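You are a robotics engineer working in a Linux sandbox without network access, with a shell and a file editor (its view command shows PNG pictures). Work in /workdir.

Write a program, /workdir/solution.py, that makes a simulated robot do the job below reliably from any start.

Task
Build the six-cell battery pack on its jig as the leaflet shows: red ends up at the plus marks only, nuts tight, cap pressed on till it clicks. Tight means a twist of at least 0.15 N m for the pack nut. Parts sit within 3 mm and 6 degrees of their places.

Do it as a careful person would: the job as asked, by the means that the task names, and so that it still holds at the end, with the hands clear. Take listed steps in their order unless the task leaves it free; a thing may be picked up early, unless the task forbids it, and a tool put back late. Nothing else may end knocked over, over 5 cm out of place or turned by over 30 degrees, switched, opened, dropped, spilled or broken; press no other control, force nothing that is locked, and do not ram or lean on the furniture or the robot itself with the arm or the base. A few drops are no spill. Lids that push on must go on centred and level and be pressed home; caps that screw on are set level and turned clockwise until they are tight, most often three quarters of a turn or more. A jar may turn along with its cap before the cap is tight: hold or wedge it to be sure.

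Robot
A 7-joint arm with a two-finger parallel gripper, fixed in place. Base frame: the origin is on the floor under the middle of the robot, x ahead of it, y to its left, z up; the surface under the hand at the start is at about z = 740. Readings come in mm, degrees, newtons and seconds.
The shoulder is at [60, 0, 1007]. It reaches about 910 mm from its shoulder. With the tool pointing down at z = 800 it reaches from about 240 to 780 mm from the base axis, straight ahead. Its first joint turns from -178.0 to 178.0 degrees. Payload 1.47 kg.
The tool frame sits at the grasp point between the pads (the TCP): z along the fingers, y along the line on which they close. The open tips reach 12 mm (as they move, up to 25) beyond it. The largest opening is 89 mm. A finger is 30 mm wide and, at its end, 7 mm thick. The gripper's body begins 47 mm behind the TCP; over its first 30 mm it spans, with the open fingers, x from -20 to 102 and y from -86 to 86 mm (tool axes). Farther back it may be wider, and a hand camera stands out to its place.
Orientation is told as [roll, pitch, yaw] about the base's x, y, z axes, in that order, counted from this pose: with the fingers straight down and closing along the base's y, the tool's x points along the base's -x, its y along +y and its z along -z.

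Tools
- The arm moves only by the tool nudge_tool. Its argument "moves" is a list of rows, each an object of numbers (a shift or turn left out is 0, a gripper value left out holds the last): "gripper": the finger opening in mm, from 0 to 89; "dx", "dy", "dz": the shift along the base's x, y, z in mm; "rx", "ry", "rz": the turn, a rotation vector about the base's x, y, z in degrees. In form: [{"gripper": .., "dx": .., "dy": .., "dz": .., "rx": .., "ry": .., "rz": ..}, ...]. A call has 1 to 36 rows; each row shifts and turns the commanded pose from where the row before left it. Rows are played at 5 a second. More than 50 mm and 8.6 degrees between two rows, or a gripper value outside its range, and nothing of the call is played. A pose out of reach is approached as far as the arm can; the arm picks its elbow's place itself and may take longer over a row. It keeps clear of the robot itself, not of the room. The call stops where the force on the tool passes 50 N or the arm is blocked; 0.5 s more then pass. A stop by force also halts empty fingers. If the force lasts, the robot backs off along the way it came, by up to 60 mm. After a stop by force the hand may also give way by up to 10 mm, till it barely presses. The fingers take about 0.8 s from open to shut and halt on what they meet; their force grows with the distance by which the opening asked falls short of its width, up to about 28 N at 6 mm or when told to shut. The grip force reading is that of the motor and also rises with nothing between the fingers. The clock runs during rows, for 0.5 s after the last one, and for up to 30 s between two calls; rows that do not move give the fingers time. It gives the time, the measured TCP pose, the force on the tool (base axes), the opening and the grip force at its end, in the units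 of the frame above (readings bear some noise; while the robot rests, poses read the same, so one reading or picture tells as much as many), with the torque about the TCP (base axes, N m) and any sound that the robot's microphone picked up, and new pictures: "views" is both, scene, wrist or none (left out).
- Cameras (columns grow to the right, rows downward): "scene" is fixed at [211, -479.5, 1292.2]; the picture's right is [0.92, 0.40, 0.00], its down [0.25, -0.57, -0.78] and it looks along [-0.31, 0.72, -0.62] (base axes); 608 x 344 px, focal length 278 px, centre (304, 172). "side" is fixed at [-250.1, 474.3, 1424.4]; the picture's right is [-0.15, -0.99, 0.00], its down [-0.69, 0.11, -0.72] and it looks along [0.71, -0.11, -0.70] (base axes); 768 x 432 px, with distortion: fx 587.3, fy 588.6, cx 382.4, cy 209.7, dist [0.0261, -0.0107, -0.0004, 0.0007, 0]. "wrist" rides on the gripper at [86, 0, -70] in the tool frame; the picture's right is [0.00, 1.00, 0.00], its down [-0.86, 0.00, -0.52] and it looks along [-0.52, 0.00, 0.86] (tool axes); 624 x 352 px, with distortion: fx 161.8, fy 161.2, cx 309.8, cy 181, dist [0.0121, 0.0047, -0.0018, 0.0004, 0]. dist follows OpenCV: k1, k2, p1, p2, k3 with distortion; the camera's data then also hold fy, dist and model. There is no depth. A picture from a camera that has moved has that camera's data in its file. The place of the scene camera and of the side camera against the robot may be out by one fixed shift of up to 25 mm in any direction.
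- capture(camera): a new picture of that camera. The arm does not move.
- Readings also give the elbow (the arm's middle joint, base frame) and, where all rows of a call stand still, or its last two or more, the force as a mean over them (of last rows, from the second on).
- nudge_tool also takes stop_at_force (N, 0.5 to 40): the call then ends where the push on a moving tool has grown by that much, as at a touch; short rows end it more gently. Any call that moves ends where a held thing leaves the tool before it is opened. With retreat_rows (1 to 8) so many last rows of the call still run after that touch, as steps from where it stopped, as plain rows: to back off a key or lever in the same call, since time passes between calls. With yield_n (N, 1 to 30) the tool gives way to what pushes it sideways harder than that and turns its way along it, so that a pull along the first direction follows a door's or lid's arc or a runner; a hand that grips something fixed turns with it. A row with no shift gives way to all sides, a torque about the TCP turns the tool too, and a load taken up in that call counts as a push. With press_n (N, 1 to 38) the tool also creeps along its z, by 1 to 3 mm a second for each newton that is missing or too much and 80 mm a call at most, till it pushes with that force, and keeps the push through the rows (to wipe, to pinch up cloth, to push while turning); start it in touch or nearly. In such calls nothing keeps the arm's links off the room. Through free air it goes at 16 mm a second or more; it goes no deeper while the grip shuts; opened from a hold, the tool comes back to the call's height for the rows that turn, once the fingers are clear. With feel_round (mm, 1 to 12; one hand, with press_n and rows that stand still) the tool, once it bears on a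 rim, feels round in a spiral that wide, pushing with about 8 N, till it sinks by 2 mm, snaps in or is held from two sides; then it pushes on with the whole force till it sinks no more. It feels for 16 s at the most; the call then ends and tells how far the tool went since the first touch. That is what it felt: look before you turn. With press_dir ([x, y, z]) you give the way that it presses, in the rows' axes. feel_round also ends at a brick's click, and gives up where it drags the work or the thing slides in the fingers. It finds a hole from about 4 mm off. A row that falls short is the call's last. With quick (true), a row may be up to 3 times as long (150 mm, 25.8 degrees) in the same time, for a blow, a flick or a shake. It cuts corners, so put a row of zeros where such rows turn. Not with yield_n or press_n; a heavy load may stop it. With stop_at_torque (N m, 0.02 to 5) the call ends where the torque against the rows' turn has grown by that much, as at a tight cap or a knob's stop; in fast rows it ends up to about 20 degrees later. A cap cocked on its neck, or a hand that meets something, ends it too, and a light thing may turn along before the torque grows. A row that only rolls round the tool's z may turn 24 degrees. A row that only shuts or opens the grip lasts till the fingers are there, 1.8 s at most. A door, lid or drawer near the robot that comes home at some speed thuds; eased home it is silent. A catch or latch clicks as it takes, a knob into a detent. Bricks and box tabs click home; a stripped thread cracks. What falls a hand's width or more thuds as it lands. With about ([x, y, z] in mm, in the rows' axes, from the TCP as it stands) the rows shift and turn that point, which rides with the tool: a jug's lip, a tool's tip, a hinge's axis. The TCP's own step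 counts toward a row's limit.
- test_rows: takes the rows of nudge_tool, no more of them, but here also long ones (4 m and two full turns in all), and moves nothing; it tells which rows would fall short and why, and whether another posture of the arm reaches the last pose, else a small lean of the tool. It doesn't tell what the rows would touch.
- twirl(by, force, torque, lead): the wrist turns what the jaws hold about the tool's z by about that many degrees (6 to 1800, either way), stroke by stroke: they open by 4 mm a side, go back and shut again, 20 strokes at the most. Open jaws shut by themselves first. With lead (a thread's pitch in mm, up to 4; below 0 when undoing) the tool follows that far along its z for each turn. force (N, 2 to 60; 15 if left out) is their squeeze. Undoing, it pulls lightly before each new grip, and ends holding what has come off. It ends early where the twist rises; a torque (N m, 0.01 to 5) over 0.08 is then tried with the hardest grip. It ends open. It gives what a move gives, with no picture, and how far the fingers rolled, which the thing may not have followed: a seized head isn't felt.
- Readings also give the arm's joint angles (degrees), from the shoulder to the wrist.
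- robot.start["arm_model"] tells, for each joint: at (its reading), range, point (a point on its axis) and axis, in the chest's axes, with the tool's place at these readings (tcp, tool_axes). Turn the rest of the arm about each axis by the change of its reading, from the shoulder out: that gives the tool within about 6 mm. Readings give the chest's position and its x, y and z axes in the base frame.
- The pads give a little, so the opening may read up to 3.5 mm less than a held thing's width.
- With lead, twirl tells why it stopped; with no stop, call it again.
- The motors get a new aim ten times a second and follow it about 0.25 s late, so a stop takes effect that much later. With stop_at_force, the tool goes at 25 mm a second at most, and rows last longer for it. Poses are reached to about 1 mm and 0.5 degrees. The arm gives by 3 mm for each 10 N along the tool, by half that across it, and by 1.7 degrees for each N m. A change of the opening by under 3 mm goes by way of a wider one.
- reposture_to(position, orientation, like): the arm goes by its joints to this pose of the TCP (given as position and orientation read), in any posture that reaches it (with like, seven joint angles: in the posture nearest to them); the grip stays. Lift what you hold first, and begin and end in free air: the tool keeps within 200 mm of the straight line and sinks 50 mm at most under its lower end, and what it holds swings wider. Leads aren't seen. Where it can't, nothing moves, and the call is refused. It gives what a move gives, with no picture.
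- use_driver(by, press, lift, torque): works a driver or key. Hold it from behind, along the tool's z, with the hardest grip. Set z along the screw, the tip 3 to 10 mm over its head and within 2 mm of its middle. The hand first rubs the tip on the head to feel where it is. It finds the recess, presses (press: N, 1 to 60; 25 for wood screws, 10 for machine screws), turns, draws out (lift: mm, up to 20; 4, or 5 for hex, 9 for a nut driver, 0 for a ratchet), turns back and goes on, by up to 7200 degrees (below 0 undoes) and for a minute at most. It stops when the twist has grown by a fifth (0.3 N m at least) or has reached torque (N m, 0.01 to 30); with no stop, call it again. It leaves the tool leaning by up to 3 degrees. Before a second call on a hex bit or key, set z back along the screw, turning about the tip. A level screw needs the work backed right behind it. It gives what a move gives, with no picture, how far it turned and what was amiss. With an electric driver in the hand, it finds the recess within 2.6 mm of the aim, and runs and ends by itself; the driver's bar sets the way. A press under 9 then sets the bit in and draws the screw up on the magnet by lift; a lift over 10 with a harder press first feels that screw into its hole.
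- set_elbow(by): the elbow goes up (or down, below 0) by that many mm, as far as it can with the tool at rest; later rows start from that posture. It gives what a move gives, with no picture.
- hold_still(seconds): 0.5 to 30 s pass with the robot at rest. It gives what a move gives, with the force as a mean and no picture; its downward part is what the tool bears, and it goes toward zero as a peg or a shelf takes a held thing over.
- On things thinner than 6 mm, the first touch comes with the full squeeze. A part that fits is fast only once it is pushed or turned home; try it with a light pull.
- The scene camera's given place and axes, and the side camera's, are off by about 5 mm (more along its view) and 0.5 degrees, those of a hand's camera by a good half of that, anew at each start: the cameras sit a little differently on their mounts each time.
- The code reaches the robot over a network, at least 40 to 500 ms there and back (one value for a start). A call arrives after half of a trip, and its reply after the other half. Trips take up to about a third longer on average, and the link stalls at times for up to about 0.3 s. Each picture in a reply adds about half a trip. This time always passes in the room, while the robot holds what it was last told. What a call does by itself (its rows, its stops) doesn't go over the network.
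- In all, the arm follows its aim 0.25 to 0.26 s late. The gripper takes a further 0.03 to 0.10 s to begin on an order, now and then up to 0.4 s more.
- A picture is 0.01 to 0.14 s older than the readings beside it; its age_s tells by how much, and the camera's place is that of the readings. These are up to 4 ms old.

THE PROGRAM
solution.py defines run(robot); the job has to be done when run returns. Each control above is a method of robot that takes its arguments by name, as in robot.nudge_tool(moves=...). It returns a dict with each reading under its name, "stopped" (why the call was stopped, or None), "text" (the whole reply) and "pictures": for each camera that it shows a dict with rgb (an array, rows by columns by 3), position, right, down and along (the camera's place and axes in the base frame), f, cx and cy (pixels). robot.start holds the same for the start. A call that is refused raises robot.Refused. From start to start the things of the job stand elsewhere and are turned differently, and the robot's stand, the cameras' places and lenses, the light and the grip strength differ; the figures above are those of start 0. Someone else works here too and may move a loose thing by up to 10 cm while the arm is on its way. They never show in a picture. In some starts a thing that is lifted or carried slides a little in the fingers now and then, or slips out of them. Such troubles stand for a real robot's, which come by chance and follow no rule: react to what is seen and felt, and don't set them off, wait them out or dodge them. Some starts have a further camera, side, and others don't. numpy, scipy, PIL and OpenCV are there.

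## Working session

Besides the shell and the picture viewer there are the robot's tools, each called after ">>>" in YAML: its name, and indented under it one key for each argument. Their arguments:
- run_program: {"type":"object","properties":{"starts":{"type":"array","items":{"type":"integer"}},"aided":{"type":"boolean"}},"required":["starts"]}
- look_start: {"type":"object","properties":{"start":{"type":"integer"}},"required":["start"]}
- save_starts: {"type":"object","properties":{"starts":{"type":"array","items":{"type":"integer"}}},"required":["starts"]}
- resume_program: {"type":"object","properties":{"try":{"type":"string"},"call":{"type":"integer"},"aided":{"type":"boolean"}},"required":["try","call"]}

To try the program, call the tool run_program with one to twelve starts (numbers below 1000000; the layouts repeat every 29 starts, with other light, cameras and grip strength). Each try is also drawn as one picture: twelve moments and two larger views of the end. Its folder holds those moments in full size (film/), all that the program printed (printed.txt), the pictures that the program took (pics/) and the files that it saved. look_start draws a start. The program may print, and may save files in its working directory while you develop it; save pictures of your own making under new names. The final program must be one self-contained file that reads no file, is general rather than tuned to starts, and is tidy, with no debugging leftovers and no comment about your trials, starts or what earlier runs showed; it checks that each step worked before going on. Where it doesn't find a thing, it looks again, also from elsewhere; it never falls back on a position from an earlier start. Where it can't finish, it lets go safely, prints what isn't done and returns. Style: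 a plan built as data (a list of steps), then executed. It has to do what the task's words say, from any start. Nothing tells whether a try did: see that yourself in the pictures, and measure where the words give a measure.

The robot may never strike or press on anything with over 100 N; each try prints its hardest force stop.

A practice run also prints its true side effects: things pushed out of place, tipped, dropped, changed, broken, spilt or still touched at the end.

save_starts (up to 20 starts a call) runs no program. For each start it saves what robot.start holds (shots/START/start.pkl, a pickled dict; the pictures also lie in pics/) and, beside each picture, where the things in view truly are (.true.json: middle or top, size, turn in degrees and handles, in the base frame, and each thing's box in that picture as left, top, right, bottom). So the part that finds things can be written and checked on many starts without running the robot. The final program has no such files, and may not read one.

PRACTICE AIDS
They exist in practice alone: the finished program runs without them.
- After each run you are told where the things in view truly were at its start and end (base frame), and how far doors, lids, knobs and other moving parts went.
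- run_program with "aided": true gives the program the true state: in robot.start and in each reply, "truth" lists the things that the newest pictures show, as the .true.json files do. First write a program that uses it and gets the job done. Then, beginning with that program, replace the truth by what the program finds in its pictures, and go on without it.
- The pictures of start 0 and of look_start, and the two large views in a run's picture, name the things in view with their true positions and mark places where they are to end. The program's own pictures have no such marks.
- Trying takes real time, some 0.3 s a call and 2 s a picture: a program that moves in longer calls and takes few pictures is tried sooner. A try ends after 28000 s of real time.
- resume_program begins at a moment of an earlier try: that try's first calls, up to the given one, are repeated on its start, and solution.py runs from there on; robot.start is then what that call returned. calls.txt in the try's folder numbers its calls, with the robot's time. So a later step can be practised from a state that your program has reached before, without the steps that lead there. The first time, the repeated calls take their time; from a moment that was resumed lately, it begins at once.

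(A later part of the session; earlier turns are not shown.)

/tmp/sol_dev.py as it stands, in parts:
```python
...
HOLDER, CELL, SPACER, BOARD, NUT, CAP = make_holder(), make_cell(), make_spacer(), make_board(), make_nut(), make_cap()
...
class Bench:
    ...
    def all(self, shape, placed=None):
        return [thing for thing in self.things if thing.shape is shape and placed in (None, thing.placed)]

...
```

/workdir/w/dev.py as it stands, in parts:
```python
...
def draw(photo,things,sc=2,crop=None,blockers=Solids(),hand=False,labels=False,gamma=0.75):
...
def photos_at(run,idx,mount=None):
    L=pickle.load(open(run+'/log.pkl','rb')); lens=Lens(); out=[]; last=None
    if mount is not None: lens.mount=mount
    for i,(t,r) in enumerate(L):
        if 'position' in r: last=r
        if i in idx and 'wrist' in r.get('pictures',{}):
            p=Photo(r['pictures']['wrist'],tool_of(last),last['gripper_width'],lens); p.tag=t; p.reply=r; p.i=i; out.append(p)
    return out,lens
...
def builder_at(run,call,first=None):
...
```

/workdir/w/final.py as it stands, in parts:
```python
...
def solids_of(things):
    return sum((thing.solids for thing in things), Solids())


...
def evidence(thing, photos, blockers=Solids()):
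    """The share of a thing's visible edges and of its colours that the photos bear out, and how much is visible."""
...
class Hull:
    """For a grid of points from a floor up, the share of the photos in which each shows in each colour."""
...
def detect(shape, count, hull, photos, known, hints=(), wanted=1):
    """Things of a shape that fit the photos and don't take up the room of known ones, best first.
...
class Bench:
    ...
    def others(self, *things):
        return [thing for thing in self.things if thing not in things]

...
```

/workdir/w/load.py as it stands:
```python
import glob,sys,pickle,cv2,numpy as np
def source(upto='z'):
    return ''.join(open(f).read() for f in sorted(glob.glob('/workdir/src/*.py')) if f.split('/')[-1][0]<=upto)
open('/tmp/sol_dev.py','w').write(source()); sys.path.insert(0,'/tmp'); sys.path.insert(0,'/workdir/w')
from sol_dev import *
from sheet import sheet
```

```bash
cd /workdir/w && awk '/=== put on the contact board/,/=== put on the first nut/' ../runs/033_start34/notes.txt | cut -c1-220; cat dev.py
```

```text
#386 t858 === put on the contact board
#390 t867 examine board at [453.0, 171.0, 753.0]: 0.81/1.54 [453.0, 171.0, 752.0] d[-0.5  0.6  0.1] dyaw 1 tilt 12/13
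#390 t867 move cost 6.7 grasp 2.5 open 26 tilt 12>0 blockers [] goal [484.0, 400.0, 822.0]
#392 t874 standoff 0.92/176
#395 t880 gripped w 7.8 F [-0.2, -0.7, -0.4]
#398 t889 !! Trying to put on the contact board: a move ended early: stopped in row 24: the held thing left the tool; the commanded pose is now the measured one.
#403 t899 examine board at [484.0, 392.0, 843.0]: 
#415 t935 examine board at [397.0, 332.0, 753.0]: 
#415 t935 !! Looking round: the board wasn't found.
#424 t959 examine nut at [494.0, 321.0, 747.0]: 0.74/2.35 [494.0, 321.0, 747.0] d[0.6 0.4 0.5] dyaw 0 tilt 4/0
#459 t1027 examine board at [398.0, 332.0, 753.0]: 0.60/0.83 [395.0, 333.0, 750.0] d[-2.3  1.9 -4.3] dyaw -2 tilt 130/131
#459 t1027 move none
#459 t1027 move none
#459 t1027 move none
#459 t1027 move none
#459 t1027 move none
#459 t1027 move none
#459 t1027 move none
#459 t1027 move none
#459 t1027 move none
#459 t1027 !! Trying to put on the contact board: the board can't be gripped where it lies.
#464 t1045 examine board at [395.0, 333.0, 750.0]: 0.59/0.63 [398.0, 333.0, 753.0] d[ 0.8  1.6 -1. ] dyaw -2 tilt 128/131
#464 t1045 move none
#464 t1045 move none
#464 t1045 move cost 40.5 grasp 13.8 open 21 tilt 55>61 blockers [] goal [489.0, 104.0, 751.0]
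#467 t1056 standoff 0.50/11
#470 t1062 gripped w 3.2 F [0.1, -0.7, -0.2]
#475 t1076 hold 0.66>0.63 d [-0.7, 0.1, 0.5] r [0.0, 0.0, 0.0] w 3.2 truth d[-0.5 -0.8 -1.9] dyaw -4 tilt 50/50
#479 t1082 lower err [-0.2, -0.8, 3.9] F [0.1, 0.1, 1.7]
#486 t1097 examine board at [484.0, 99.0, 761.0]: 0.84/1.64 [485.0, 100.0, 749.0] d[0.1 0.5 1.1] dyaw 0 tilt 0/0
#486 t1097 move cost 6.4 grasp 2.5 open 26 tilt 0>0 blockers [] goal [484.0, 400.0, 822.0]
#489 t1104 standoff 0.91/176
#492 t1110 gripped w 7.8 F [0.2, 0.2, -0.5]
#497 t1121 hold 0.96>0.93 d [1.0, 0.3, 1.3] r [0.0, -0.6, 0.1] w 7.8 truth d[ 0.  -0.3 -1. ] dyaw -0 tilt 1/0
#497 t1121 track [0.0, 0.0, 0.0] 1.0
#502 t1129 tap False err [-0.2, 1.3, 12.6] dF [-0.4, -0.6, 0.6] dT [-0.02, -0.04, 0.02] [([483.0, 402.0, 844.0], 0)]
#504 t1133 tap False err [-0.1, 0.7, 13.0] dF [0.1, -0.1, 1.4] dT [0.01, -0.06, 0.04] [([483.0, 401.0, 844.0], 1)]
#506 t1138 tap True err [0.1, -0.8, 8.6] dF [0.8, 0.4, -0.2] dT [-0.02, 0.01, -0.08] [([484.0, 400.0, 840.0], 0)]
#507 t1140 lower err [-0.4, -0.8, 0.5] F [0.3, -1.1, 0.8]
#510 t1144 sits 0.80 off 0.5 lean 0.6 d[ 0.8  0.1 -0.7] dyaw 0 tilt 1/0
#510 t1144 === put on the first nut
from load import *
from scipy.spatial.transform import Rotation as Rot
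R0=np.diag([-1.,1.,-1.])
def tool_of(r): return pose(r['position'],Rot.from_euler('xyz',r['orientation'],degrees=True).as_matrix()@R0)
def photos_of(run,lens=None):
    lens=lens or Lens(); out=[]; last=None
    for t,r in pickle.load(open(run+'/log.pkl','rb')):
        if not r: continue
        if 'position' in r: last=r
        if 'wrist' in r.get('pictures',{}):
            p=Photo(r['pictures']['wrist'],tool_of(last),last['gripper_width'],lens); p.tag=t; p.reply=r; out.append(p)
    return out,lens
PAL=np.array([[255,0,0],[255,128,0],[255,255,0],[0,200,0],[0,0,255],[0,0,0],[220,220,220],[160,150,110],[110,140,160],[255,0,255]],np.uint8)
def draw(photo,things,sc=2,crop=None,blockers=Solids(),hand=False,labels=False,gamma=0.75):
    im=PAL[photo.labels] if labels else (255*(photo.rgb/255.)**gamma).astype(np.uint8)
    im=cv2.resize(im[:,:,::-1],None,fx=sc,fy=sc,interpolation=cv2.INTER_NEAREST if labels else cv2.INTER_CUBIC)
    if hand:
        cs,_=cv2.findContours(cv2.resize(photo.hand.astype(np.uint8),None,fx=sc,fy=sc,interpolation=0),cv2.RETR_LIST,cv2.CHAIN_APPROX_NONE); cv2.drawContours(im,cs,-1,(255,0,255),1)
    for t in things:
        rows=t.shape.outline(apply(inverse(t.T),photo.eye)); px,seen=photo.shows(apply(t.T,rows[:,:3]),t.solids+blockers)
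        for u,v in px[seen]:
            cv2.circle(im,(int(((u+.5)*sc-.5)*16),int(((v+.5)*sc-.5)*16)),14,(0,255,0),-1,cv2.LINE_AA,4)
    if crop is not None:
        if len(crop)==2:
            u,v=photo.project(np.array(crop[0],float))[0]; h=crop[1]
            return cv2.getRectSubPix(im,(int(2*h*sc),int(2*h*sc)),(float(np.clip(u,0,623)*sc),float(np.clip(v,0,351)*sc)))
        im=im[int(crop[1]*sc):int(crop[3]*sc),int(crop[0]*sc):int(crop[2]*sc)].copy()
    return im
def desc(T): return '%s yaw %.2f tilt %.2f'%(np.round(T[:3,3],2),heading(T[:3,0]),tilt_of(T))
NAMES={'cell holder':'holder','battery cell':'cell','cell spacer':'spacer','contact board':'board','pack nut':'nut','connector cap':'cap','cell stand':'stand','nut board':'nut tray','pack parts board':'tray'}
def truth_of(P):
    T={}
    for p in P:
        for t in p.reply.get('truth',[]):
            if t['name'] in NAMES: T[(t['name'],tuple(np.round(np.array(t['centre'])/4)))]=t
    return list(T.values())
def versus(th,TR):
    c=[t for t in TR if NAMES[t['name']]==th.shape.name]
    if not c: return '?'
    t=min(c,key=lambda t:np.linalg.norm(th.middle-t['centre'])); d=th.middle-t['centre']
    if np.linalg.norm(d)>15: return 'FALSE'
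    return 'd%s dyaw %.0f tilt %.0f/%d'%(np.round(d,1),wrap(heading(th.T[:3,0])-t['yaw']),tilt_of(th.T),t['tilt'])
def find_jig0(P):
    H=Hull(P,(400,100),520,4,20); out=[]
    for sc,T in H.guesses(JIG,4):
        yaw=heading(T[:3,0])+(180 if T[:2,1]@T[:2,3]<0 else 0)
        j=Thing(JIG,level(np.r_[T[:2,3],740],yaw)); fit([j],P,[Prior(j.T,(8,8,1),(.1,.1,5))],(4,3,2,2)); e=evidence(j,P); out.append((e[0]+0.3*e[1],j))
    return max(out,key=lambda o:o[0])[1]
def ortho(photo,T,xs,ys,z,res=0.5):
    gx,gy=np.meshgrid(np.arange(xs[0],xs[1],res),np.arange(ys[1],ys[0],-res))
    px,_=photo.project(apply(T,np.stack([gx,gy,0*gx+z],-1)))
    im=cv2.remap(photo.rgb,px[...,0].astype(np.float32),px[...,1].astype(np.float32),cv2.INTER_CUBIC)[:,:,::-1].copy()
    for x in range(int(np.ceil(xs[0]/50))*50,xs[1],50):
        cv2.line(im,(int((x-xs[0])/res),0),(int((x-xs[0])/res),6),(0,255,255)); cv2.putText(im,str(x),(int((x-xs[0])/res)+2,26),0,0.35,(0,255,255))
    for y in range(int(np.ceil(ys[0]/50))*50,ys[1],50):
        cv2.line(im,(0,int((ys[1]-y)/res)),(6,int((ys[1]-y)/res)),(0,255,255)); cv2.putText(im,str(y),(8,int((ys[1]-y)/res)+4),0,0.35,(0,255,255))
    return im
NAMES.update({'cell stand':'cell stand','pack parts board':'parts tray'})
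SH={s.name:s for s in (JIG,STAND,TRAY,PEGBOARD,HOLDER,CELL,SPACER,BOARD,NUT,CAP)}
def zoom(P,point,things=(),half=30,sc=3,n=4,labels=False):
    Q=sorted([p for p in P if p.shows(np.array([point],float),margin=12)[1][0]],key=lambda p:np.linalg.norm(p.eye-point))[:n]
    return [draw(p,things,sc,(point,half),labels=labels) for p in Q]+[np.zeros((2*half*sc,2*half*sc,3),np.uint8)]*(n-len(Q))
def photos_at(run,idx,mount=None):
    L=pickle.load(open(run+'/log.pkl','rb')); lens=Lens(); out=[]; last=None
    if mount is not None: lens.mount=mount
    for i,(t,r) in enumerate(L):
        if 'position' in r: last=r
        if i in idx and 'wrist' in r.get('pictures',{}):
            p=Photo(r['pictures']['wrist'],tool_of(last),last['gripper_width'],lens); p.tag=t; p.reply=r; p.i=i; out.append(p)
    return out,lens
class Fake:
    Refused=Exception
    def __init__(s,st): s.start=st
def builder_at(run,call,first=None):
    S=pickle.load(open(run+'/states.pkl','rb')); st=pickle.loads(S[max(k for k in S if k<=call)])
    L=pickle.load(open(run+'/log.pkl','rb')); s0=pickle.load(open((first or run)+'/log.pkl','rb'))[0][1]
    B=Builder(Fake(dict(s0,**[r for _,r in L[:call+1] if 'position' in r][-1]))); b=B.bench
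    for n,T,sc,pl,d in st['things']:
        t=Thing(SH[n],T); t.score,t.placed,t.doubtful=sc,pl,d; b.things.append(t)
    b.jig=b.things[0]; b.missing=[Thing(SH[n],T) for n,T in st['missing']]; b.clutter=st['clutter']; b.bare,b.corner,b.step=st['bare']
    B.arm.lens.mount=st['mount']; B.marks=st['marks']
    return B
```

```bash
cd /workdir/w && sed -n '/^def evidence/,$p' ../src/c_photo.py; cat ../src/c_search.py | sed -n '1,244p'
```

```text
def evidence(thing, photos, blockers=Solids()):
    """The share of a thing's visible edges and of its colours that the photos bear out, and how much is visible."""
    edges, colours = np.zeros(2), np.zeros(2)
    shape, T = thing.shape, thing.T
    for photo in photos:
        found = match_edges(photo, shape, T, 2.5, blockers)
        if found is not None:
            _, offset, _, weight, _, expected = found
            edges += (weight * np.exp(-0.5 * (offset / 0.7) ** 2)).sum(), expected.sum()
        points = apply(T, shape.spots[:, :3])
        pixels, seen = photo.shows(points, thing.solids + blockers)
        seen &= (unit(photo.eye - points) * (shape.spots[:, 3:6] @ T[:3, :3].T)).sum(1) > 0.25
        colours += (photo.labels[photo.index(pixels)] == shape.spots[:, 6])[seen].sum(), seen.sum()
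    return edges[0] / (edges[1] + 2), (colours[0] + 0.25) / (colours[1] + 0.5), edges[1]


# ---------------------------------------------------------------- finding parts

class Hull:
    """For a grid of points from a floor up, the share of the photos in which each shows in each colour."""

    def __init__(self, photos, centre, reach, step, top=84, floor=0.0):
        self.low = np.array([centre[0] - reach, centre[1] - reach, TABLE + floor])
        self.step = step
        axes = [np.arange(0, span + 1, step) for span in (2 * reach, 2 * reach, top)]
        self.size = np.array([len(axis) for axis in axes])
        points = (np.stack(np.meshgrid(*axes, indexing="ij"), -1).reshape(-1, 3) + self.low).astype(np.float32)
        votes, views = np.zeros((len(COLOURS), len(points)), np.float32), np.zeros(len(points), np.float32)
        for photo in photos:
            pixels, seen = photo.shows(points)
            seen = np.flatnonzero(seen)
            at = photo.index(pixels[seen])
            weight = (200 / np.maximum(np.linalg.norm(points[seen] - photo.eye, axis=1), 150)) ** 2
            votes[photo.labels[at], seen] += weight
            votes[-1, seen] += weight * photo.holes[at]
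            views[seen] += weight
        self.share = dict(zip(COLOURS, (votes / (views + 0.03)).reshape(-1, *self.size)))

    def mark_strays(self, known):
        """Notes where something small stands on the bench that is none of the known solids."""
        points = np.indices((*self.size[:2], 1)).reshape(3, -1).T * self.step + self.low + 8 * Z
        taken = ((1 - self.read("bench", points)) * (known.clearance(points) > 3)).reshape(self.size[:2])
        radius = np.hypot(*np.mgrid[-8:9, -8:9]) * self.step
        core, rim = radius < 8, (radius > 17) & (radius < 25)
        strays = ndimage.correlate(taken, core / core.sum() - 1.5 * rim / rim.sum(), mode="nearest")
        self.share["stray"] = np.repeat(np.maximum(strays, 0)[..., None], self.size[2], 2)

    def read(self, colour, points):
        at = ((points - self.low) / self.step).reshape(-1, 3).T
        return ndimage.map_coordinates(self.share[colour], at, order=1, mode="nearest").reshape(points.shape[:-1])

    def sweep(self, shape, stances):
        """For each of the stances, the shape's likeness at each place on the grid."""
        margin = int(shape.radius / self.step) + 6
        padded = {colour: np.pad(self.share[colour], ((margin,) * 2, (margin,) * 2, (0, 0)), "edge").transpose(2, 0, 1).copy()
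                  for colour, _, _ in shape.probes}
        for T in stances:
            score = np.zeros(self.size[:2], np.float32)
            for colour, weight, points in shape.probes:
                total = np.zeros_like(score)
                for x, y, z in (apply(T, points) / self.step).round().astype(int) + (margin, margin, 0):
                    total += padded[colour][min(max(z, 0), self.size[2] - 1), x:x + self.size[0], y:y + self.size[1]]
                score += weight / len(points) * total
            yield score

    def likeness(self, shape, places, turns):
        """How well the shape's colours are borne out in each of these poses."""
        score = np.zeros(len(places))
        for colour, weight, points in shape.probes:
            score += weight * self.read(colour, places[:, None] + points @ turns.transpose(0, 2, 1)).mean(1)
        foot = places[:, 2] + (turns[:, 2] @ shape.corners.T).min(1) - self.low[2]
        return score - 0.03 * np.maximum(-foot - 1.5, 0) - 0.01 * np.maximum(foot - 22, 0)

    def climb(self, shape, T, random):
        """The likeliest pose near T, and its score."""
        place, turn = apply(T, shape.middle), T[:3, :3]
        for spread in (4, 3, 3, 2, 2, 1.5, 1, 1):
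            steps = random.normal(0, spread, (80, 3)) * np.where(shape.extent > 100, 1.5, 0.7)
            twists = (random.normal(0, spread, (80, 3)) * shape.freedom) @ turn.T * (Z if shape.small else 1)
            turns = Rotation.from_rotvec(twists).as_matrix() @ turn
            best = np.argsort(-self.likeness(shape, place + steps @ turn.T - turns @ shape.middle, turns))[:8]
            place, turn = place + turn @ steps[best].mean(0), cv2.Rodrigues(twists[best].mean(0))[0] @ turn
        T = pose(place - turn @ shape.middle, turn)
        return self.likeness(shape, T[None, :3, 3], T[None, :3, :3])[0], T

    def guesses(self, shape, count):
        """The likeliest poses of a shape, so many for each way to lie, with their likenesses."""
        xs, ys = np.indices(self.size[:2])
        random = np.random.default_rng(0)
        for family in shape.stances:
            scores = np.array(list(self.sweep(shape, family)))
            best, stance = scores.max(0), scores.argmax(0)
            for _ in range(count):
                x, y = np.unravel_index(best.argmax(), best.shape)
                if best[x, y] > 0.2:
                    yield self.climb(shape, shifted(family[stance[x, y]], self.low + self.step * np.array([x, y, 0])), random)
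                best[np.hypot(xs - x, ys - y) * self.step < 10 + 0.2 * shape.radius] = 0


def resting_axis(shape, T):
    """The pose with a round part's y turned upward, and the axis of the part that comes nearest to pointing up."""
    if shape.round and 1 < tilt_of(T) < 179:
        T = T @ level((0, 0, 0), heading(T[2, :2]) - 90)
    return T, shape.ups[np.argmax(shape.ups @ T[2, :3])]


def lean_of(thing):
    """How far a thing is from lying flat on one of its faces."""
    T, up = resting_axis(thing.shape, thing.T)
    return angle(T[:3, :3] @ up, Z)


def sunk(thing):
    """How far a thing reaches below the bench top."""
    return TABLE - apply(thing.T, thing.shape.corners)[:, 2].min()


def turned(shape, T, R):
    """The pose T, turned by R about the part's middle."""
    return pose(apply(T, shape.middle) - R @ T[:3, :3] @ shape.middle, R @ T[:3, :3])


def on_bench(thing):
    """Lays a thing flat on the bench, and gives the belief that it stays so."""
    thing.T = level(np.r_[thing.T[:2, 3], TABLE], heading(thing.T[:3, 0]))
    return Prior(thing.T, (6, 6, 0.02), (0.01, 0.01, 5))


def score_of(thing, photos, blockers):
    """How well the photos bear a thing out (0 to 1), and how much of it they show."""
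    edges, colours, amount = evidence(thing, photos, blockers)
    return edges * (colours + thing.shape.gloss * (1 - colours)), amount


def refine(thing, photos, blockers, reaches=(4, 3, 2, 2)):
    """Fits a thing to the nearest photos that show it, flat if it is nearly so, and scores it."""
    shape, middle = thing.shape, thing.middle
    photos = [photo for photo in photos if not shape.small or photo.shows(middle[None])[1][0]]
    photos = sorted(photos, key=lambda photo: np.linalg.norm(photo.eye - middle))[:6 if shape.small else 9]
    if shape.grips:
        fit([thing], photos, [Prior(thing.T, 4, 8)], reaches, [blockers])
        thing.T, up = resting_axis(shape, thing.T)
        if lean_of(thing) < shape.slack:
            thing.T = turned(shape, thing.T, swing(thing.T[:3, :3] @ up, Z))
            fit([thing], photos, [Prior(thing.T, 3, (0.02, 0.02, 5))], (2, 2), [blockers])
    else:
        fit([thing], photos, [on_bench(thing)], reaches, [blockers])
    thing.score, amount = score_of(thing, photos, blockers)
    return amount * (thing.score - 0.3)


def polish(thing, merit, photos, blockers):
    """Fits a thing anew from poses round its own, and a small one from all its stances too; gives the best."""
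    shape, idle = thing.shape, 0
    for attempt in range(5):
        starts = [shifted(thing.T, step * axis) for axis, step in grid(thing.T[:3, :3].T, (-6, 6))]
        if shape.small and attempt % 2:
            floor = np.r_[thing.middle[:2], TABLE + max(-sunk(thing) - 4, 0)]
            starts = [shifted(T, floor) for family in shape.stances for T in family if apply(T, shape.corners)[:, 2].min() < 1]
        rivals = [Thing(shape, T) for T in starts]
        merits = [refine(rival, photos, blockers) if sunk(rival) < 8 else -np.inf for rival in rivals]
        idle += 1
        if max(merits) > merit + 0.05 * abs(merit):
            thing, merit, idle = rivals[np.argmax(merits)], max(merits), 0
        if idle > shape.small or thing.score > 0.65:
            break
    return thing


def detect(shape, count, hull, photos, known, hints=(), wanted=1):
    """Things of a shape that fit the photos and don't take up the room of known ones, best first.

    count is the number of guesses for each way to lie. A hint, or a long part, may lie among the placed parts.
    """
    blockers = solids_of(known)
    core = (shape.skin + shape.middle) / 2

    def shared(thing, others):
        return (solids_of(others).clearance(apply(thing.T, core)) < 1.5).mean()

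    def twice(thing, others):
        return any(np.linalg.norm((other.middle - thing.middle)[:2]) < 0.9 * shape.extent[:2].min()
                   for other in others if other.shape is shape)

    if shape.small:
        hull.mark_strays(blockers)
    tries = []
    for i, T in enumerate([*hints, *(T for _, T in hull.guesses(shape, count))]):
        thing = Thing(shape, T)
        rivals = [other for other in known if not (other.placed and (i < len(hints) or shape.long))]
        if shared(thing, rivals) < 0.6:
            tries.append((refine(thing, photos, blockers), thing, rivals))
    found = []
    for merit, thing, rivals in sorted(tries, key=lambda entry: -entry[0]):
        if twice(thing, known + found) or np.linalg.norm(thing.middle[:2]) < BASE_RADIUS:
            continue
        if shape.grips and 0.2 < thing.score < 0.6 and len(found) < (len(hints) if shape.small else wanted + 2):
            thing = polish(thing, merit, photos, blockers)
        if sunk(thing) < 4 and shared(thing, rivals + found) < 0.3 and not twice(thing, known + found):
            around = np.array(ring(shape.radius + 10, [TABLE + 2])) + thing.middle * (1, 1, 0)
            homely = np.maximum(hull.read("bench", around), blockers.clearance(around) < 5).mean()
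            thing.likeness = hull.likeness(shape, thing.T[None, :3, 3], thing.T[None, :3, :3])[0] * min(0.2 + 1.3 * homely, 1)
            found.append(thing)
    return sorted(found, key=lambda thing: -thing.merit)


def face_patch(photos, T, points, normal, blockers):
    """Colours (photos by points by 3) of points on a part's face, from the photos that show them all."""
    points, normal, patches = apply(T, points), T[:3, :3] @ normal, []
    for photo in photos:
        pixels, seen = photo.shows(points, blockers)
        if seen.all() and unit(photo.eye - points.mean(0)) @ normal > 0.35:
            patches.append(sample(photo.balanced, pixels[None])[0])
    return np.array(patches).reshape(-1, len(points), 3)


def redness(holder, photos, side, blockers):
    """For each slot, how red the mark is on this side of the holder; nan where it isn't seen."""
    values = []
    for x in SLOTS:
        colours = face_patch(photos, holder.T, grid(x + np.arange(-5, 6), [15.2 * side], range(11, 22)), side * Y, blockers)
        excess = np.percentile((colours[..., 0] - colours[..., 1]) / (colours[..., 0] + 40), 85, axis=1)
        values.append(excess.mean() if len(colours) else np.nan)
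    return np.array(values)


def hollowness(cap, photos, end):
    """How much darker than its rim the inside of one of the cap's ends is; nan if it isn't seen."""
    xs = (-9.6, -9.0, 9.0, 9.6, -6, -4, 4, 6)
    colours = face_patch(photos, cap.T, grid(xs, (-2, 0, 2), [CAP_TOP * (end > 0)]), end * Z, None)
    if not len(colours):
        return np.nan
    rim, pit = np.log(colours[..., 0] + 5).reshape(len(colours), 2, -1).mean((0, 2))
    return rim - pit


def stereo(left, right, search=96):
    """Surface points from two photos taken side by side."""
    across = unit(right.eye - left.eye)
    if across @ left.frame[:3, 0] < 0:
        return stereo(right, left)
    ahead = unit(np.cross(across, left.frame[:3, 1]))
    focal = left.focal[0]
    columns, rows = np.meshgrid(np.arange(-search, left.width), np.arange(left.height))
    rays = np.dstack([(columns - left.centre[0]) / focal, (rows - left.centre[1]) / focal, np.ones(rows.shape)])
    rays = rays @ [across, np.cross(ahead, across), ahead]
    images, usable = [], []
    for photo in (left, right):
        pixels, seen = photo.shows(photo.eye + 100 * rays)
        images.append(np.clip(sample(photo.balanced, pixels) * seen[..., None], 0, 255).astype(np.uint8))
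        usable.append(ndimage.minimum_filter(seen, 9))
    matcher = cv2.StereoSGBM_create(0, search, 5, P1=300, P2=2400, disp12MaxDiff=1, uniquenessRatio=15,
                                    speckleWindowSize=150, speckleRange=2, mode=cv2.STEREO_SGBM_MODE_HH)
    shift = matcher.compute(*images) / 16
    texture = ndimage.uniform_filter(np.abs(ndimage.gaussian_filter(images[0].mean(2), 1, order=(0, 1))), 3)
    good = (shift > 8) & ((texture > 1.2) | (images[0].max(2) < 75)) & usable[0]
    good &= usable[1][rows, np.clip(columns + search - shift.round().astype(int), 0, rows.shape[1] - 1)]
    return left.eye + rays[good] * (focal * np.linalg.norm(right.eye - left.eye) / shift[good])[:, None]
```

```bash
cd /workdir/w && cat > t30.py <<'EOF'
from dev import *
run='/workdir/runs/033_start101'
B=builder_at(run,294)
P,_=photos_at(run,range(294,314),B.arm.lens.mount)
nut=[t for t in B.bench.all(NUT) if not t.placed][0]
bl=solids_of(B.bench.others(nut))
hull=Hull(P[:3],nut.middle,130,3)
f=detect(NUT,2,hull,P[:3],B.bench.others(nut),[nut.T])[0]
rows=[]
for p in P:
    print(p.i,np.round(evidence(f,[p],bl),2))
    rows.append(np.vstack([draw(p,[],5,(f.middle,28)),draw(p,[f],5,(f.middle,28),bl)]))
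cv2.imwrite('o.png',np.hstack(rows[:6]))
EOF
python3 t30.py
```

```text
295 [ 0.53  0.93 18.23]
298 [ 0.55  0.28 54.48]
301 [ 0.56  0.2  49.16]
304 [ 0.45  0.64 48.74]
307 [ 0.43  0.5  53.81]
310 [ 0.51  0.2  47.06]
313 [ 0.49  0.28 51.48]
```

View /workdir/w/o.png

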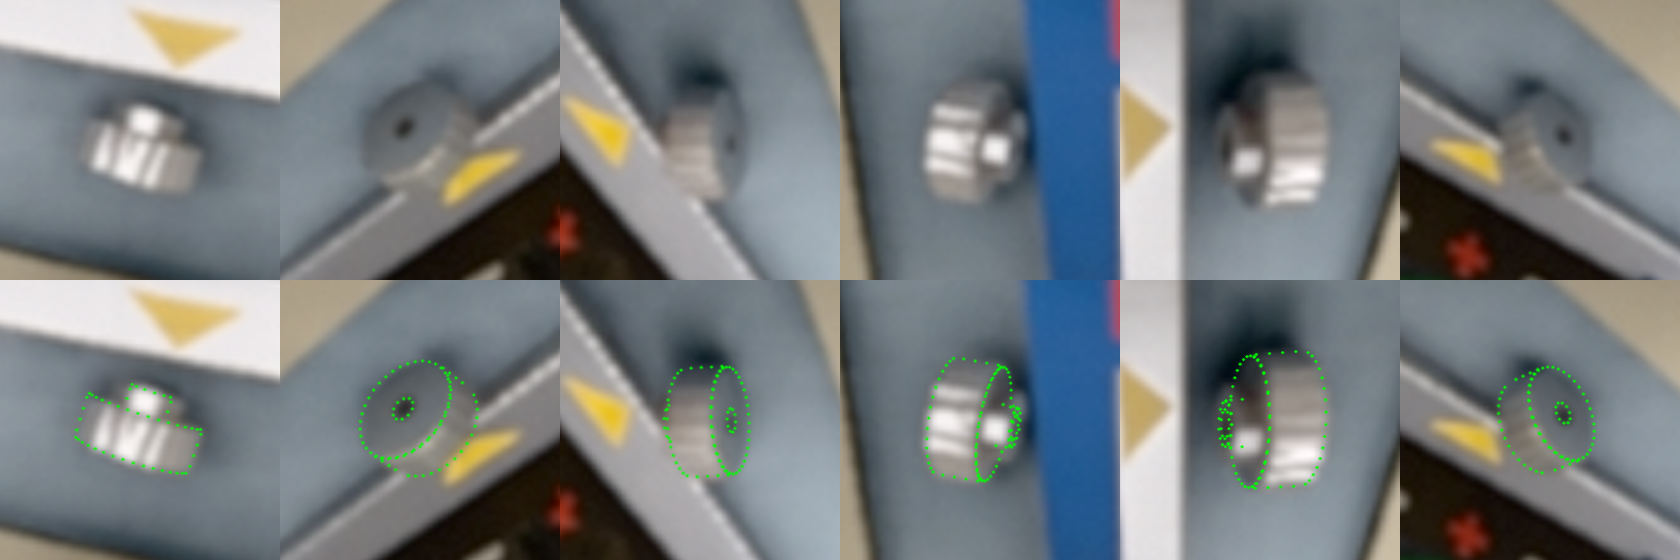

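```bash
cd /workdir/src && sed -n '/^class Shape/,$p' b_shapes.py
```

```text
class Shape:
    """What a part looks like: solids, sampled edges and coloured spots, in its own frame."""

    def __init__(self, name, step, twins=(0,), ups=(Z,), slack=2.0, leans=(), gloss=0.0):
        """twins: turns about z that look alike; ups: its axes that may point up at rest, to within slack degrees;
        leans: rolls about x at which it may be let go, to tip over."""
        self.leans = [spin(X, -roll) @ Z for roll in leans]
        self.name, self.step, self.gloss = name, step, gloss
        self.twins, self.ups, self.slack = [level((0, 0, 0), yaw) for yaw in twins], np.array(ups), slack
        self.round = len(twins) > 2
        self.parts, self.rods = [], []
        self.edge_rows, self.spot_rows = [], []
        self.probes, self.stances, self.grips = [], [], []

    def edge(self, p, tangent, inward, normal, colour, weight):
        """One point of a face's rim; inward points over the face."""
        self.edge_rows.append(np.r_[p, tangent, inward, normal, COLOURS.index(colour), weight])

    def spot(self, p, normal, colour):
        self.spot_rows.append(np.r_[p, normal, COLOURS.index(colour)])

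    def probe(self, colours, weight, points):
        """Points that show one of the colours from all sides or, with a weight below 0, that don't."""
        self.probes += [(colour, weight, np.array(points, float)) for colour in colours.split()]

    def grip(self, point, across, width, bites, cost=0.0, rough=False):
        """Fingers may close across the point; bites tells how far past it their tips may go, and at what cost.

        A rough grip is good only for setting the part down in a handier way.
        """
        self.grips.append((np.array(point, float), across, width, bites, cost, rough))

    def stance(self, rolls, span=360, step=15, heights=(0, 7), axis=X):
        """Ways to lie, one family for each roll about the axis: facing any way, on something of these heights."""
        skin = Solids(self.parts).skin(8.0)
        for roll in rolls:
            family = []
            for yaw, height in grid(range(0, span, step), heights):
                R = spin(Z, yaw) @ spin(axis, roll)
                low, high = (skin @ R.T).min(0), (skin @ R.T).max(0)
                family.append(pose((*-(low + high)[:2] / 2, height - low[2]), R))
            self.stances.append(family)

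    def polygon(self, corners, normal, colour, weight=1.0, sides=None):
        corners = np.array(corners, float)
        for i in range(len(corners)) if sides is None else sides:
            a, b = corners[i - 1], corners[i]
            tangent = unit(b - a)
            inward = np.cross(normal, tangent)
            inward *= np.sign(inward @ (corners.mean(0) - a))
            n = max(1, round(np.linalg.norm(b - a) / self.step))
            for t in (np.arange(n) + 0.8) / (n + 0.6):
                self.edge(a + t * (b - a), tangent, inward, normal, colour, weight)

    def patch(self, xs, ys, z, colour, weight=1.0):
        corners = [(xs[0], ys[0], z), (xs[1], ys[0], z), (xs[1], ys[1], z), (xs[0], ys[1], z)]
        self.polygon(corners, Z, colour, weight)

    def circle(self, x, y, z, radius, colour, weight=1.0, hole=False, up=1):
        n = max(10, round(2 * np.pi * radius / self.step))
        for a in np.arange(n) * 2 * np.pi / n:
            out = np.array([np.cos(a), np.sin(a), 0])
            self.edge(np.array([x, y, z]) + radius * out, np.cross(Z, out), out if hole else -out, up * Z, colour, weight)

    def hoop(self, z, radius, up, colour, weight):
        """The end of a cylinder's wall; up tells which end."""
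        n = max(10, round(2 * np.pi * radius / self.step))
        for a in np.arange(n) * 2 * np.pi / n:
            out = np.array([np.cos(a), np.sin(a), 0])
            self.edge(z * Z + radius * out, np.cross(Z, out), -up * Z, out, colour, weight)

    def box(self, xs, ys, zs, colour, weight=1.0, foot=0.0):
        """A block with the rim of its top; foot is the weight of its other edges."""
        self.parts.append(block(xs, ys, zs))
        self.patch(xs, ys, zs[1], colour, weight)
        ring = [(xs[0], ys[0]), (xs[1], ys[0]), (xs[1], ys[1]), (xs[0], ys[1])]
        for a, b, normal in zip(ring, ring[1:] + ring[:1], (-Y, X, Y, -X)):
            if foot:
                face = [(*a, zs[1]), (*a, zs[0]), (*b, zs[0]), (*b, zs[1])]
                self.polygon(face, normal, colour, foot, sides=(1, 2, 3))

    def guide(self, out, inner, outer, span):
        """One of the jig's blue guides, chamfered on its inner side."""
        along = np.abs(np.cross(Z, out))
        section = [(inner, JIG_TOP), (inner, 16.5), (inner + 2.0, 20.0), (outer, 20.0), (outer, JIG_TOP)]
        ends = [np.array([out * d + along * s + Z * z for d, z in section]) for s in sorted(span)]
        self.parts.append(block(*zip(np.min(ends, (0, 1)), np.max(ends, (0, 1)) - Z)))
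        self.polygon(ends[0], -along, "blue", sides=(1, 4))
        self.polygon(ends[1], along, "blue", sides=(1, 4))
        for i, normal, sides in ((0, -out, (0, 1, 3)), (1, unit(Z - 1.7 * out), (1, 3)), (2, Z, (1, 2, 3)), (3, out, (1, 2, 3))):
            self.polygon([ends[0][i], ends[0][i + 1], ends[1][i + 1], ends[1][i]], normal, "blue", sides=sides)
        for t in (0.3, 0.7):
            self.spot(t * ends[0][2] + (1 - t) * ends[1][2], Z, "blue")

    def rod(self, x, y, radius, zs, colour, weight=1.0):
        """A cylinder, seen by its outline."""
        self.parts.append(drum(x, y, radius, zs))
        n = max(2, round((zs[1] - zs[0]) / self.step))
        for t in (np.arange(n) + 0.5) / n:
            self.rods.append((x, y, zs[0] + t * (zs[1] - zs[0]), radius, COLOURS.index(colour), weight))

    def done(self):
        self.solids = Solids(self.parts)
        self.skin = self.solids.skin(5.0)
        self.edges = np.array(self.edge_rows)
        self.spots = np.array(self.spot_rows)
        self.rods = np.array(self.rods).reshape(-1, 6)
        self.middle = (self.skin.min(0) + self.skin.max(0)) / 2
        self.radius = np.linalg.norm(self.skin - self.middle, axis=1).max()
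        self.extent = np.ptp(self.skin, axis=0)
        self.corners = self.skin[ConvexHull(self.skin).vertices]
        self.small, self.long = self.radius < 20, self.radius > 50
        self.freedom = 1.2 / np.hypot(np.roll(self.extent, 1), np.roll(self.extent, 2))
        return self

    def outline(self, eye):
        """Edge rows that face an eye given in the part's frame."""
        sight = unit(eye - self.edges[:, :3])
        rows = [self.edges[(sight * self.edges[:, 9:12]).sum(1) > 0.12]]
        if len(self.rods):
            axis, radius = self.rods[:, :3], self.rods[:, 3:4]
            to_eye = (eye - axis) * (1, 1, 0)
            span = np.linalg.norm(to_eye, axis=1, keepdims=True)
            facing = unit(to_eye)
            cosine = np.minimum(radius / np.maximum(span, 1e-6), 1)
            seen = (span[:, 0] - radius[:, 0]) > 0.12 * np.abs(eye[2] - axis[:, 2])
            for side in (-1, 1):
                out = facing * cosine + side * np.cross(Z, facing) * np.sqrt(1 - cosine ** 2)
                rows.append(np.c_[axis + radius * out, np.tile(Z, (len(out), 1)), -out, out, self.rods[:, 4:]][seen])
        return np.concatenate(rows)


SLOTS = (-60.0, -36.0, -12.0, 12.0, 36.0, 60.0)
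POSTS = (-82.0, 82.0)
JIG_TOP, HOLDER_TOP, SLOT_FLOOR, SHOULDER, POST_TOP = 8.0, 26.2, 4.0, 62.0, 87.0
CELL_RADIUS = 10.3
BOARD_TOP, PLUG_TOP, CAP_TOP = 2.8, 16.5, 15.6
NUT_RADIUS, NUT_TOP, NUT_COLLAR = 11.8, 13.0, 4.0
EITHER_WAY, ANY_WAY = (0, 180), range(0, 360, 15)


def grid(*axes):
    return list(itertools.product(*axes))


def frame_round(x, y, zs):
    """Points on a level rectangle with these half sides."""
    xs, ys = (np.linspace(-h, h, max(2, round(h / 6)) + 2)[1:-1] for h in (x, y))
    return grid(xs, (-y, y), zs), grid((-x, x), ys, zs)


def ring(radius, zs):
    return [spin(Z, a) @ (radius, 0, z) for a, z in grid(range(0, 360, 45), zs)]


def make_jig():
    s = Shape("jig", 4.0)
    s.box((-112.6, 112.6), (-34.5, 34.5), (0, JIG_TOP), "metal", 0.5)
    for end in (-1, 1):
        s.guide(end * X, 93.5, 99.5, (-12, 12))
        for side in (-1, 1):
            s.guide(side * Y, 15.5, 20.5, (71 * end, 89 * end))
    s.polygon([(-12.5, -23, JIG_TOP), (12.5, -23, JIG_TOP), (0, -33, JIG_TOP)], Z, "yellow", 1.5)
    for x, y in ((-3, -26), (3, -26), (0, -28)):
        s.spot((x, y, JIG_TOP), Z, "yellow")
    for x, y in itertools.product((-50, -25, 25, 50), (-26, 26)):
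        s.spot((x, y, JIG_TOP), Z, "metal")
    s.probe("metal", 1.0, grid(range(-60, 61, 15), (-28, -10, 10, 28), [7]) + grid((-106, 106), (-20, 0, 20), [7]))
    s.probe("blue", 1.0, grid((-96, 96), (-6, 0, 6), [14]) + grid((-84, -76, 76, 84), (-18, 18), [14]))
    s.probe("yellow", 0.3, grid((-3, 3), [-26], [JIG_TOP]))
    for points in frame_round(121, 43, [4]):
        s.probe("metal", -0.4, points)
    s.stance([0], 360, 6, [0])
    return s.done()


def make_plate(name, x, y, top):
    s = Shape(name, 5.0, EITHER_WAY)
    s.box((-x, x), (-y, y), (0, top), "card", 1.0, 0.3)
    inner = grid(np.linspace(8 - x, x - 8, 5), np.linspace(8 - y, y - 8, 5), [top])
    for point in inner:
        s.spot(point, Z, "card")
    s.probe("card", 1.0, inner)
    for points in frame_round(x + 8, y + 8, [top]):
        s.probe("card", -0.5, points)
    s.stance([0], 180, 6, [0])
    return s


def make_stand():
    s = make_plate("cell stand", 44, 70, 20)
    for x, y in grid((-26, 26), (-52, 0, 52)):
        s.circle(x, y, 20, 11.2, "any", hole=True)
    return s.done()


def make_tray():
    s = make_plate("parts tray", 105, 55, 6)
    for x, y in grid((-87, 87), (-31, 31)):
        s.box((x - 4, x + 4), (y - 11, y + 11), (6, 15), "any", 0.5)
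    s.probe("orange blue", 0.8, grid((-60, -30, 0, 30, 60), (-31, 0, 31), [12]))
    return s.done()


def make_pegboard():
    s = make_plate("nut tray", 28, 85, 6)
    s.parts += [drum(0, y, 2.0, (6, 15)) for y in (-57, 0, 57)]
    return s.done()


def make_holder():
    s = Shape("holder", 4.0, ups=(Z, Y, -Y), leans=(33, -33, 37, -37))
    s.box((-93, 93), (-15, 15), (0, HOLDER_TOP), "black", 1.0, 0.3)
    for x in SLOTS:
        s.circle(x, 0, HOLDER_TOP, 11.6, "any", 0.5, hole=True)
        for side in (-1, 1):
            s.spot((x + 12, 11 * side, HOLDER_TOP), Z, "black")
            s.spot((x - 12, 11 * side, HOLDER_TOP), Z, "black")
            s.spot((x + 12, 15 * side, 12), side * Y, "black")
    for x in POSTS:
        s.rod(x, 0, 4.8, (HOLDER_TOP, SHOULDER), "any", 0.3)
        s.rod(x, 0, 2.5, (SHOULDER, POST_TOP), "any", 1.0)
    s.probe("black", 1.0, grid(range(-88, 89, 11), (-10, 10), (5, 21)))
    s.probe("metal", 0.15, grid(POSTS, [0], (40, 50, 60, 70)))
    for points in frame_round(99, 21, (8, 22)):
        s.probe("black", -0.4, points)
    s.stance([0, 90, -90], 180, 6, [2])
    for x in (0, -24, 24):
        s.grip((x, 0, 13), Y, 30, {9: 0, 5: 1, -1: 3}, abs(x) / 8)
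    for x in (0, -24, 24):
        s.grip((x, 0, HOLDER_TOP / 2), Z, HOLDER_TOP, {-3: 0, -7: 2}, 6.0 + abs(x) / 8, rough=True)
    return s.done()


def make_cell():
    """Its z points to the red end; the origin is in the middle."""
    s = Shape("cell", 3.0, ANY_WAY, (Z, Y, -Z), 10.0)
    s.rod(0, 0, CELL_RADIUS, (-35, 21), "green")
    s.rod(0, 0, CELL_RADIUS, (21, 34), "red")
    s.circle(0, 0, 34, CELL_RADIUS, "red")
    s.circle(0, 0, 35, 4.0, "any", 0.5)
    s.circle(0, 0, -35, CELL_RADIUS, "any", 0.7, up=-1)
    s.circle(0, 0, -35, 8.0, "any", 0.7, up=-1)
    for a in range(0, 360, 45):
        out = spin(Z, a) @ X
        for z, colour in ((-29, "green"), (-15, "green"), (0, "green"), (14, "green"), (28, "red")):
            s.spot(out * CELL_RADIUS + z * Z, out, colour)
        s.spot(out * 7.5 + 34 * Z, Z, "red")
        s.spot(out * 4.0 - 35 * Z, -Z, "metal")
    s.probe("green", 0.6, ring(6, (-22, -10, 2, 14)))
    s.probe("green red metal", 0.5, ring(5, (-28, -14, 0, 14, 28)))
    s.probe("green red metal", -0.5, ring(16, (-28, -14, 0, 14, 28)))
    s.probe("red", 0.3, ring(7, [31]))
    s.probe("metal", 0.3, ring(4, [-35]))
    s.probe("green", -0.3, ring(5, (-43, 29)))
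    s.stance([0, 180], 1, heights=(0, 5, 12))
    s.stance([90])
    for z in (-20, 20):
        s.grip((0, 0, z), X, 21, {18: 0, 10: 1, 6: 2, 2: 4})
    s.grip((0, 0, 0), Z, 70, {6: 0, 2: 4}, 6.0, rough=True)
    return s.done()


def make_spacer():
    s = Shape("spacer", 4.0, EITHER_WAY, (Z, Y, -Y), leans=(55, -55))
    s.box((-93, 93), (-15, 15), (0, 10), "orange", 0.7, 0.5)
    for x in SLOTS:
        s.circle(x, 0, 10, 10.9, "orange", hole=True)
        for dx, y in itertools.product((-12, 12), (-10, 10)):
            s.spot((x + dx, y, 10), Z, "orange")
    for x in POSTS:
        s.circle(x, 0, 10, 2.7, "orange", hole=True)
        for y in (-9, 9):
            s.spot((x * 1.05, y, 10), Z, "orange")
    s.probe("orange", 1.0, grid(range(-72, 73, 24), (-11, 11), [6]) + grid((-88, -78, 78, 88), (-9, 9), [6]))
    for points in frame_round(99, 21, [6]):
        s.probe("orange", -0.5, points)
    s.stance([0, 90], 180, 6, (2, 14))
    for x in (0, -24, 24):
        s.grip((x, 0, 5), Y, 30, {10: 0, 5: 1, 2.5: 3}, abs(x) / 8)
    s.grip((0, 0, 5), Z, 10, {0: 0, -5: 3}, 6.0, rough=True)
    return s.done()


def make_board():
    s = Shape("board", 3.0, ups=(Z, Y, -Y, -Z), leans=(50, -50, 150, -150))
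    s.box((-93, 93), (-15, 15), (0, BOARD_TOP), "blue", 0.3)
    for xs, colour in (((-67, -57), "red"), ((-54, -18), "metal"), ((18, 54), "metal"), ((57, 67), "metal")):
        s.patch(xs, (-7, 7), BOARD_TOP, colour)
        for y in (-3, 0, 3):
            s.spot((np.mean(xs), y, BOARD_TOP), Z, colour)
    for x in POSTS:
        s.circle(x, 0, BOARD_TOP, 2.7, "blue", hole=True)
        for y in (-9, 9):
            s.spot((x, y, BOARD_TOP), Z, "blue")
            s.spot((x * 0.9, y, BOARD_TOP), Z, "blue")
    s.box((-8, 8), (-4, 4), (BOARD_TOP, PLUG_TOP), "yellow", 1.0, 0.5)
    for normal in (Z, Y, -Y):
        s.spot((0, 0, 10) + normal * (0, 4, 7), normal, "yellow")
    s.probe("blue", 1.0, grid(range(-84, 85, 12), (-11, 11), [2]) + grid((-88, -74, 74, 88), (-5, 5), [2]))
    s.probe("yellow", 0.3, grid((-4, 0, 4), [0], (6, 12)))
    s.probe("red", 0.2, grid([-62], (-3, 3), [BOARD_TOP]))
    s.probe("metal", 0.2, grid((-46, -36, -26, 26, 36, 46, 62), [0], [BOARD_TOP]))
    for points in frame_round(99, 21, [2]):
        s.probe("blue", -0.4, points)
    s.stance([0, 35, -35, 140, -140], 360, 8, (2, 12))
    s.grip((0, 0, 10), Y, 8, {5: 0, 2: 2})
    s.grip((0, 0, 10), X, 16, {5: 0, 2: 2}, 4.0)
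    for x in (-30, 30):
        s.grip((x, 0, 1.4), Z, BOARD_TOP, {-3: 0, -7: 3}, 6.0, rough=True)
        s.grip((x, 0, 1.4), Y, 30, {6: 0, 1: 3}, 6.0, rough=True)
    return s.done()


def make_nut():
    """It mirrors its surroundings, so its colour counts for little."""
    s = Shape("nut", 2.0, ANY_WAY, (Z, Y, -Z), 4.0, (40, 102, 107), 0.6)
    for radius, zs in ((NUT_RADIUS, (NUT_COLLAR, NUT_TOP)), (4.2, (0, NUT_COLLAR))):
        s.rod(0, 0, radius, zs, "any", 0.6)
        s.hoop(zs[0], radius, -1, "any", 0.4)
        s.circle(0, 0, zs[0], radius - 0.2, "any", 0.8, up=-1)
    s.hoop(NUT_TOP, NUT_RADIUS, 1, "any", 0.4)
    s.circle(0, 0, NUT_TOP, NUT_RADIUS - 0.2, "any")
    s.circle(0, 0, NUT_TOP, 2.6, "any", 1.5, hole=True)
    s.circle(0, 0, 0, 2.6, "any", 1.0, hole=True, up=-1)
    for a in range(0, 360, 45):
        s.spot(spin(Z, a) @ X * 7 + NUT_TOP * Z, Z, "metal")
        s.spot(spin(Z, a) @ X * 9 + NUT_COLLAR * Z, -Z, "metal")
        s.spot(spin(Z, a) @ X * NUT_RADIUS + 9 * Z, spin(Z, a) @ X, "metal")
    s.probe("metal", 1.0, ring(7.5, [10]))
    s.probe("dot", 0.8, [(0, 0, NUT_TOP - 0.5)])
    s.probe("stray", 0.8, [(0, 0, 8)])
    s.probe("metal", -0.5, ring(17, [10]))
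    s.probe("bench card", 0.15, ring(17, [10]))
    s.stance([0, 180], 1)
    s.stance([25, 50], step=30, heights=(0, 4))
    s.stance([90], heights=[0])
    s.grip((0, 0, 8.5), X, 23.5, {5.5: 0, 3.5: 1, 1.5: 4, -0.5: 12})
    s.grip((0, 0, 6.5), Z, NUT_TOP, {7: 0, 3: 3}, 6.0, rough=True)
    return s.done()


def make_cap():
    s = Shape("cap", 2.0, EITHER_WAY, (Z, Y, -Y, X, -X, -Z), 10.0, (25, -25, 120, -120))
    s.box((-10.8, 10.8), (-6.8, 6.8), (0, CAP_TOP), "red", 1.0, 1.0)
    s.polygon([(-10.8, -6.8, 0), (10.8, -6.8, 0), (10.8, 6.8, 0), (-10.8, 6.8, 0)], -Z, "red")
    for normal in (X, -X, Y, -Y, Z, -Z):
        for a in (-1, 1):
            s.spot((0, 0, 8) + (normal + 0.4 * a * (1 - np.abs(normal))) * (11, 7, 8), normal, "red")
    s.probe("red", 1.0, grid((-8, 0, 8), (-4, 4), (4, 12)))
    for points in frame_round(15, 11, (4, 12)):
        s.probe("red", -0.5, points)
    s.stance([0, 90], 180)
    s.stance([90], 180, axis=Y)
    s.grip((0, 0, 8), Y, 13.8, {4.5: 0, 2.5: 1, 0: 4, -2.5: 12})
    s.grip((0, 0, 8), X, 21.8, {4.5: 0, 2.5: 1, 0: 4, -2.5: 12}, 2.0)
    s.grip((0, 0, 8), Z, CAP_TOP, {4: 0, 1: 3}, 6.0, rough=True)
    return s.done()


JIG, STAND, TRAY, PEGBOARD = make_jig(), make_stand(), make_tray(), make_pegboard()
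HOLDER, CELL, SPACER, BOARD, NUT, CAP = make_holder(), make_cell(), make_spacer(), make_board(), make_nut(), make_cap()


def tip_reach(opening):
    """How far the finger tips stand beyond the TCP; they swing on 55 mm links."""
    return np.sqrt(55.0 ** 2 - (opening / 2 - 9.0) ** 2) - 29.8


def finger_solids(opening):
    y, z = opening / 2, tip_reach(opening)
    items = []
    for side in (-1, 1):
        for wide, ys, zs in ((15, (0, 8), (-10, 0)), (16, (0, 13), (-34, -10)), (16, (0, 25), (-52, -34)),
                             (14, (0, 42), (-100, -52))):
            items.append(block((-wide, wide), side * (y + np.array(ys)), z + np.array(zs)))
    return Solids(items)


PALM = Solids([block((-21, 21), (-52, 52), (-77, -47)), block((-38, 38), (-55, 55), (-150, -77))])
HOUSING = Solids([block((-26, 26), (-57, 57), (-77, -43)), block((-44, 44), (-61, 61), (-150, -72)),
                  block((20, 109), (-22, 22), (-120, -50)), drum(0, 0, 55, (-300, -150))])
# Balls (x, y, z, radius) well inside the housing, for a quick first test of the room for it.
CORE = np.array([(0, -25, -105, 26), (0, 25, -105, 26), (0, -35, -62, 12), (0, 35, -62, 12), (88, 0, -70, 12),
                 (88, 0, -100, 12), (0, 0, -170, 45), (0, 0, -240, 45)], float)


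@functools.lru_cache(64)
def hand_solids(opening):
    return finger_solids(opening) + HOUSING
```

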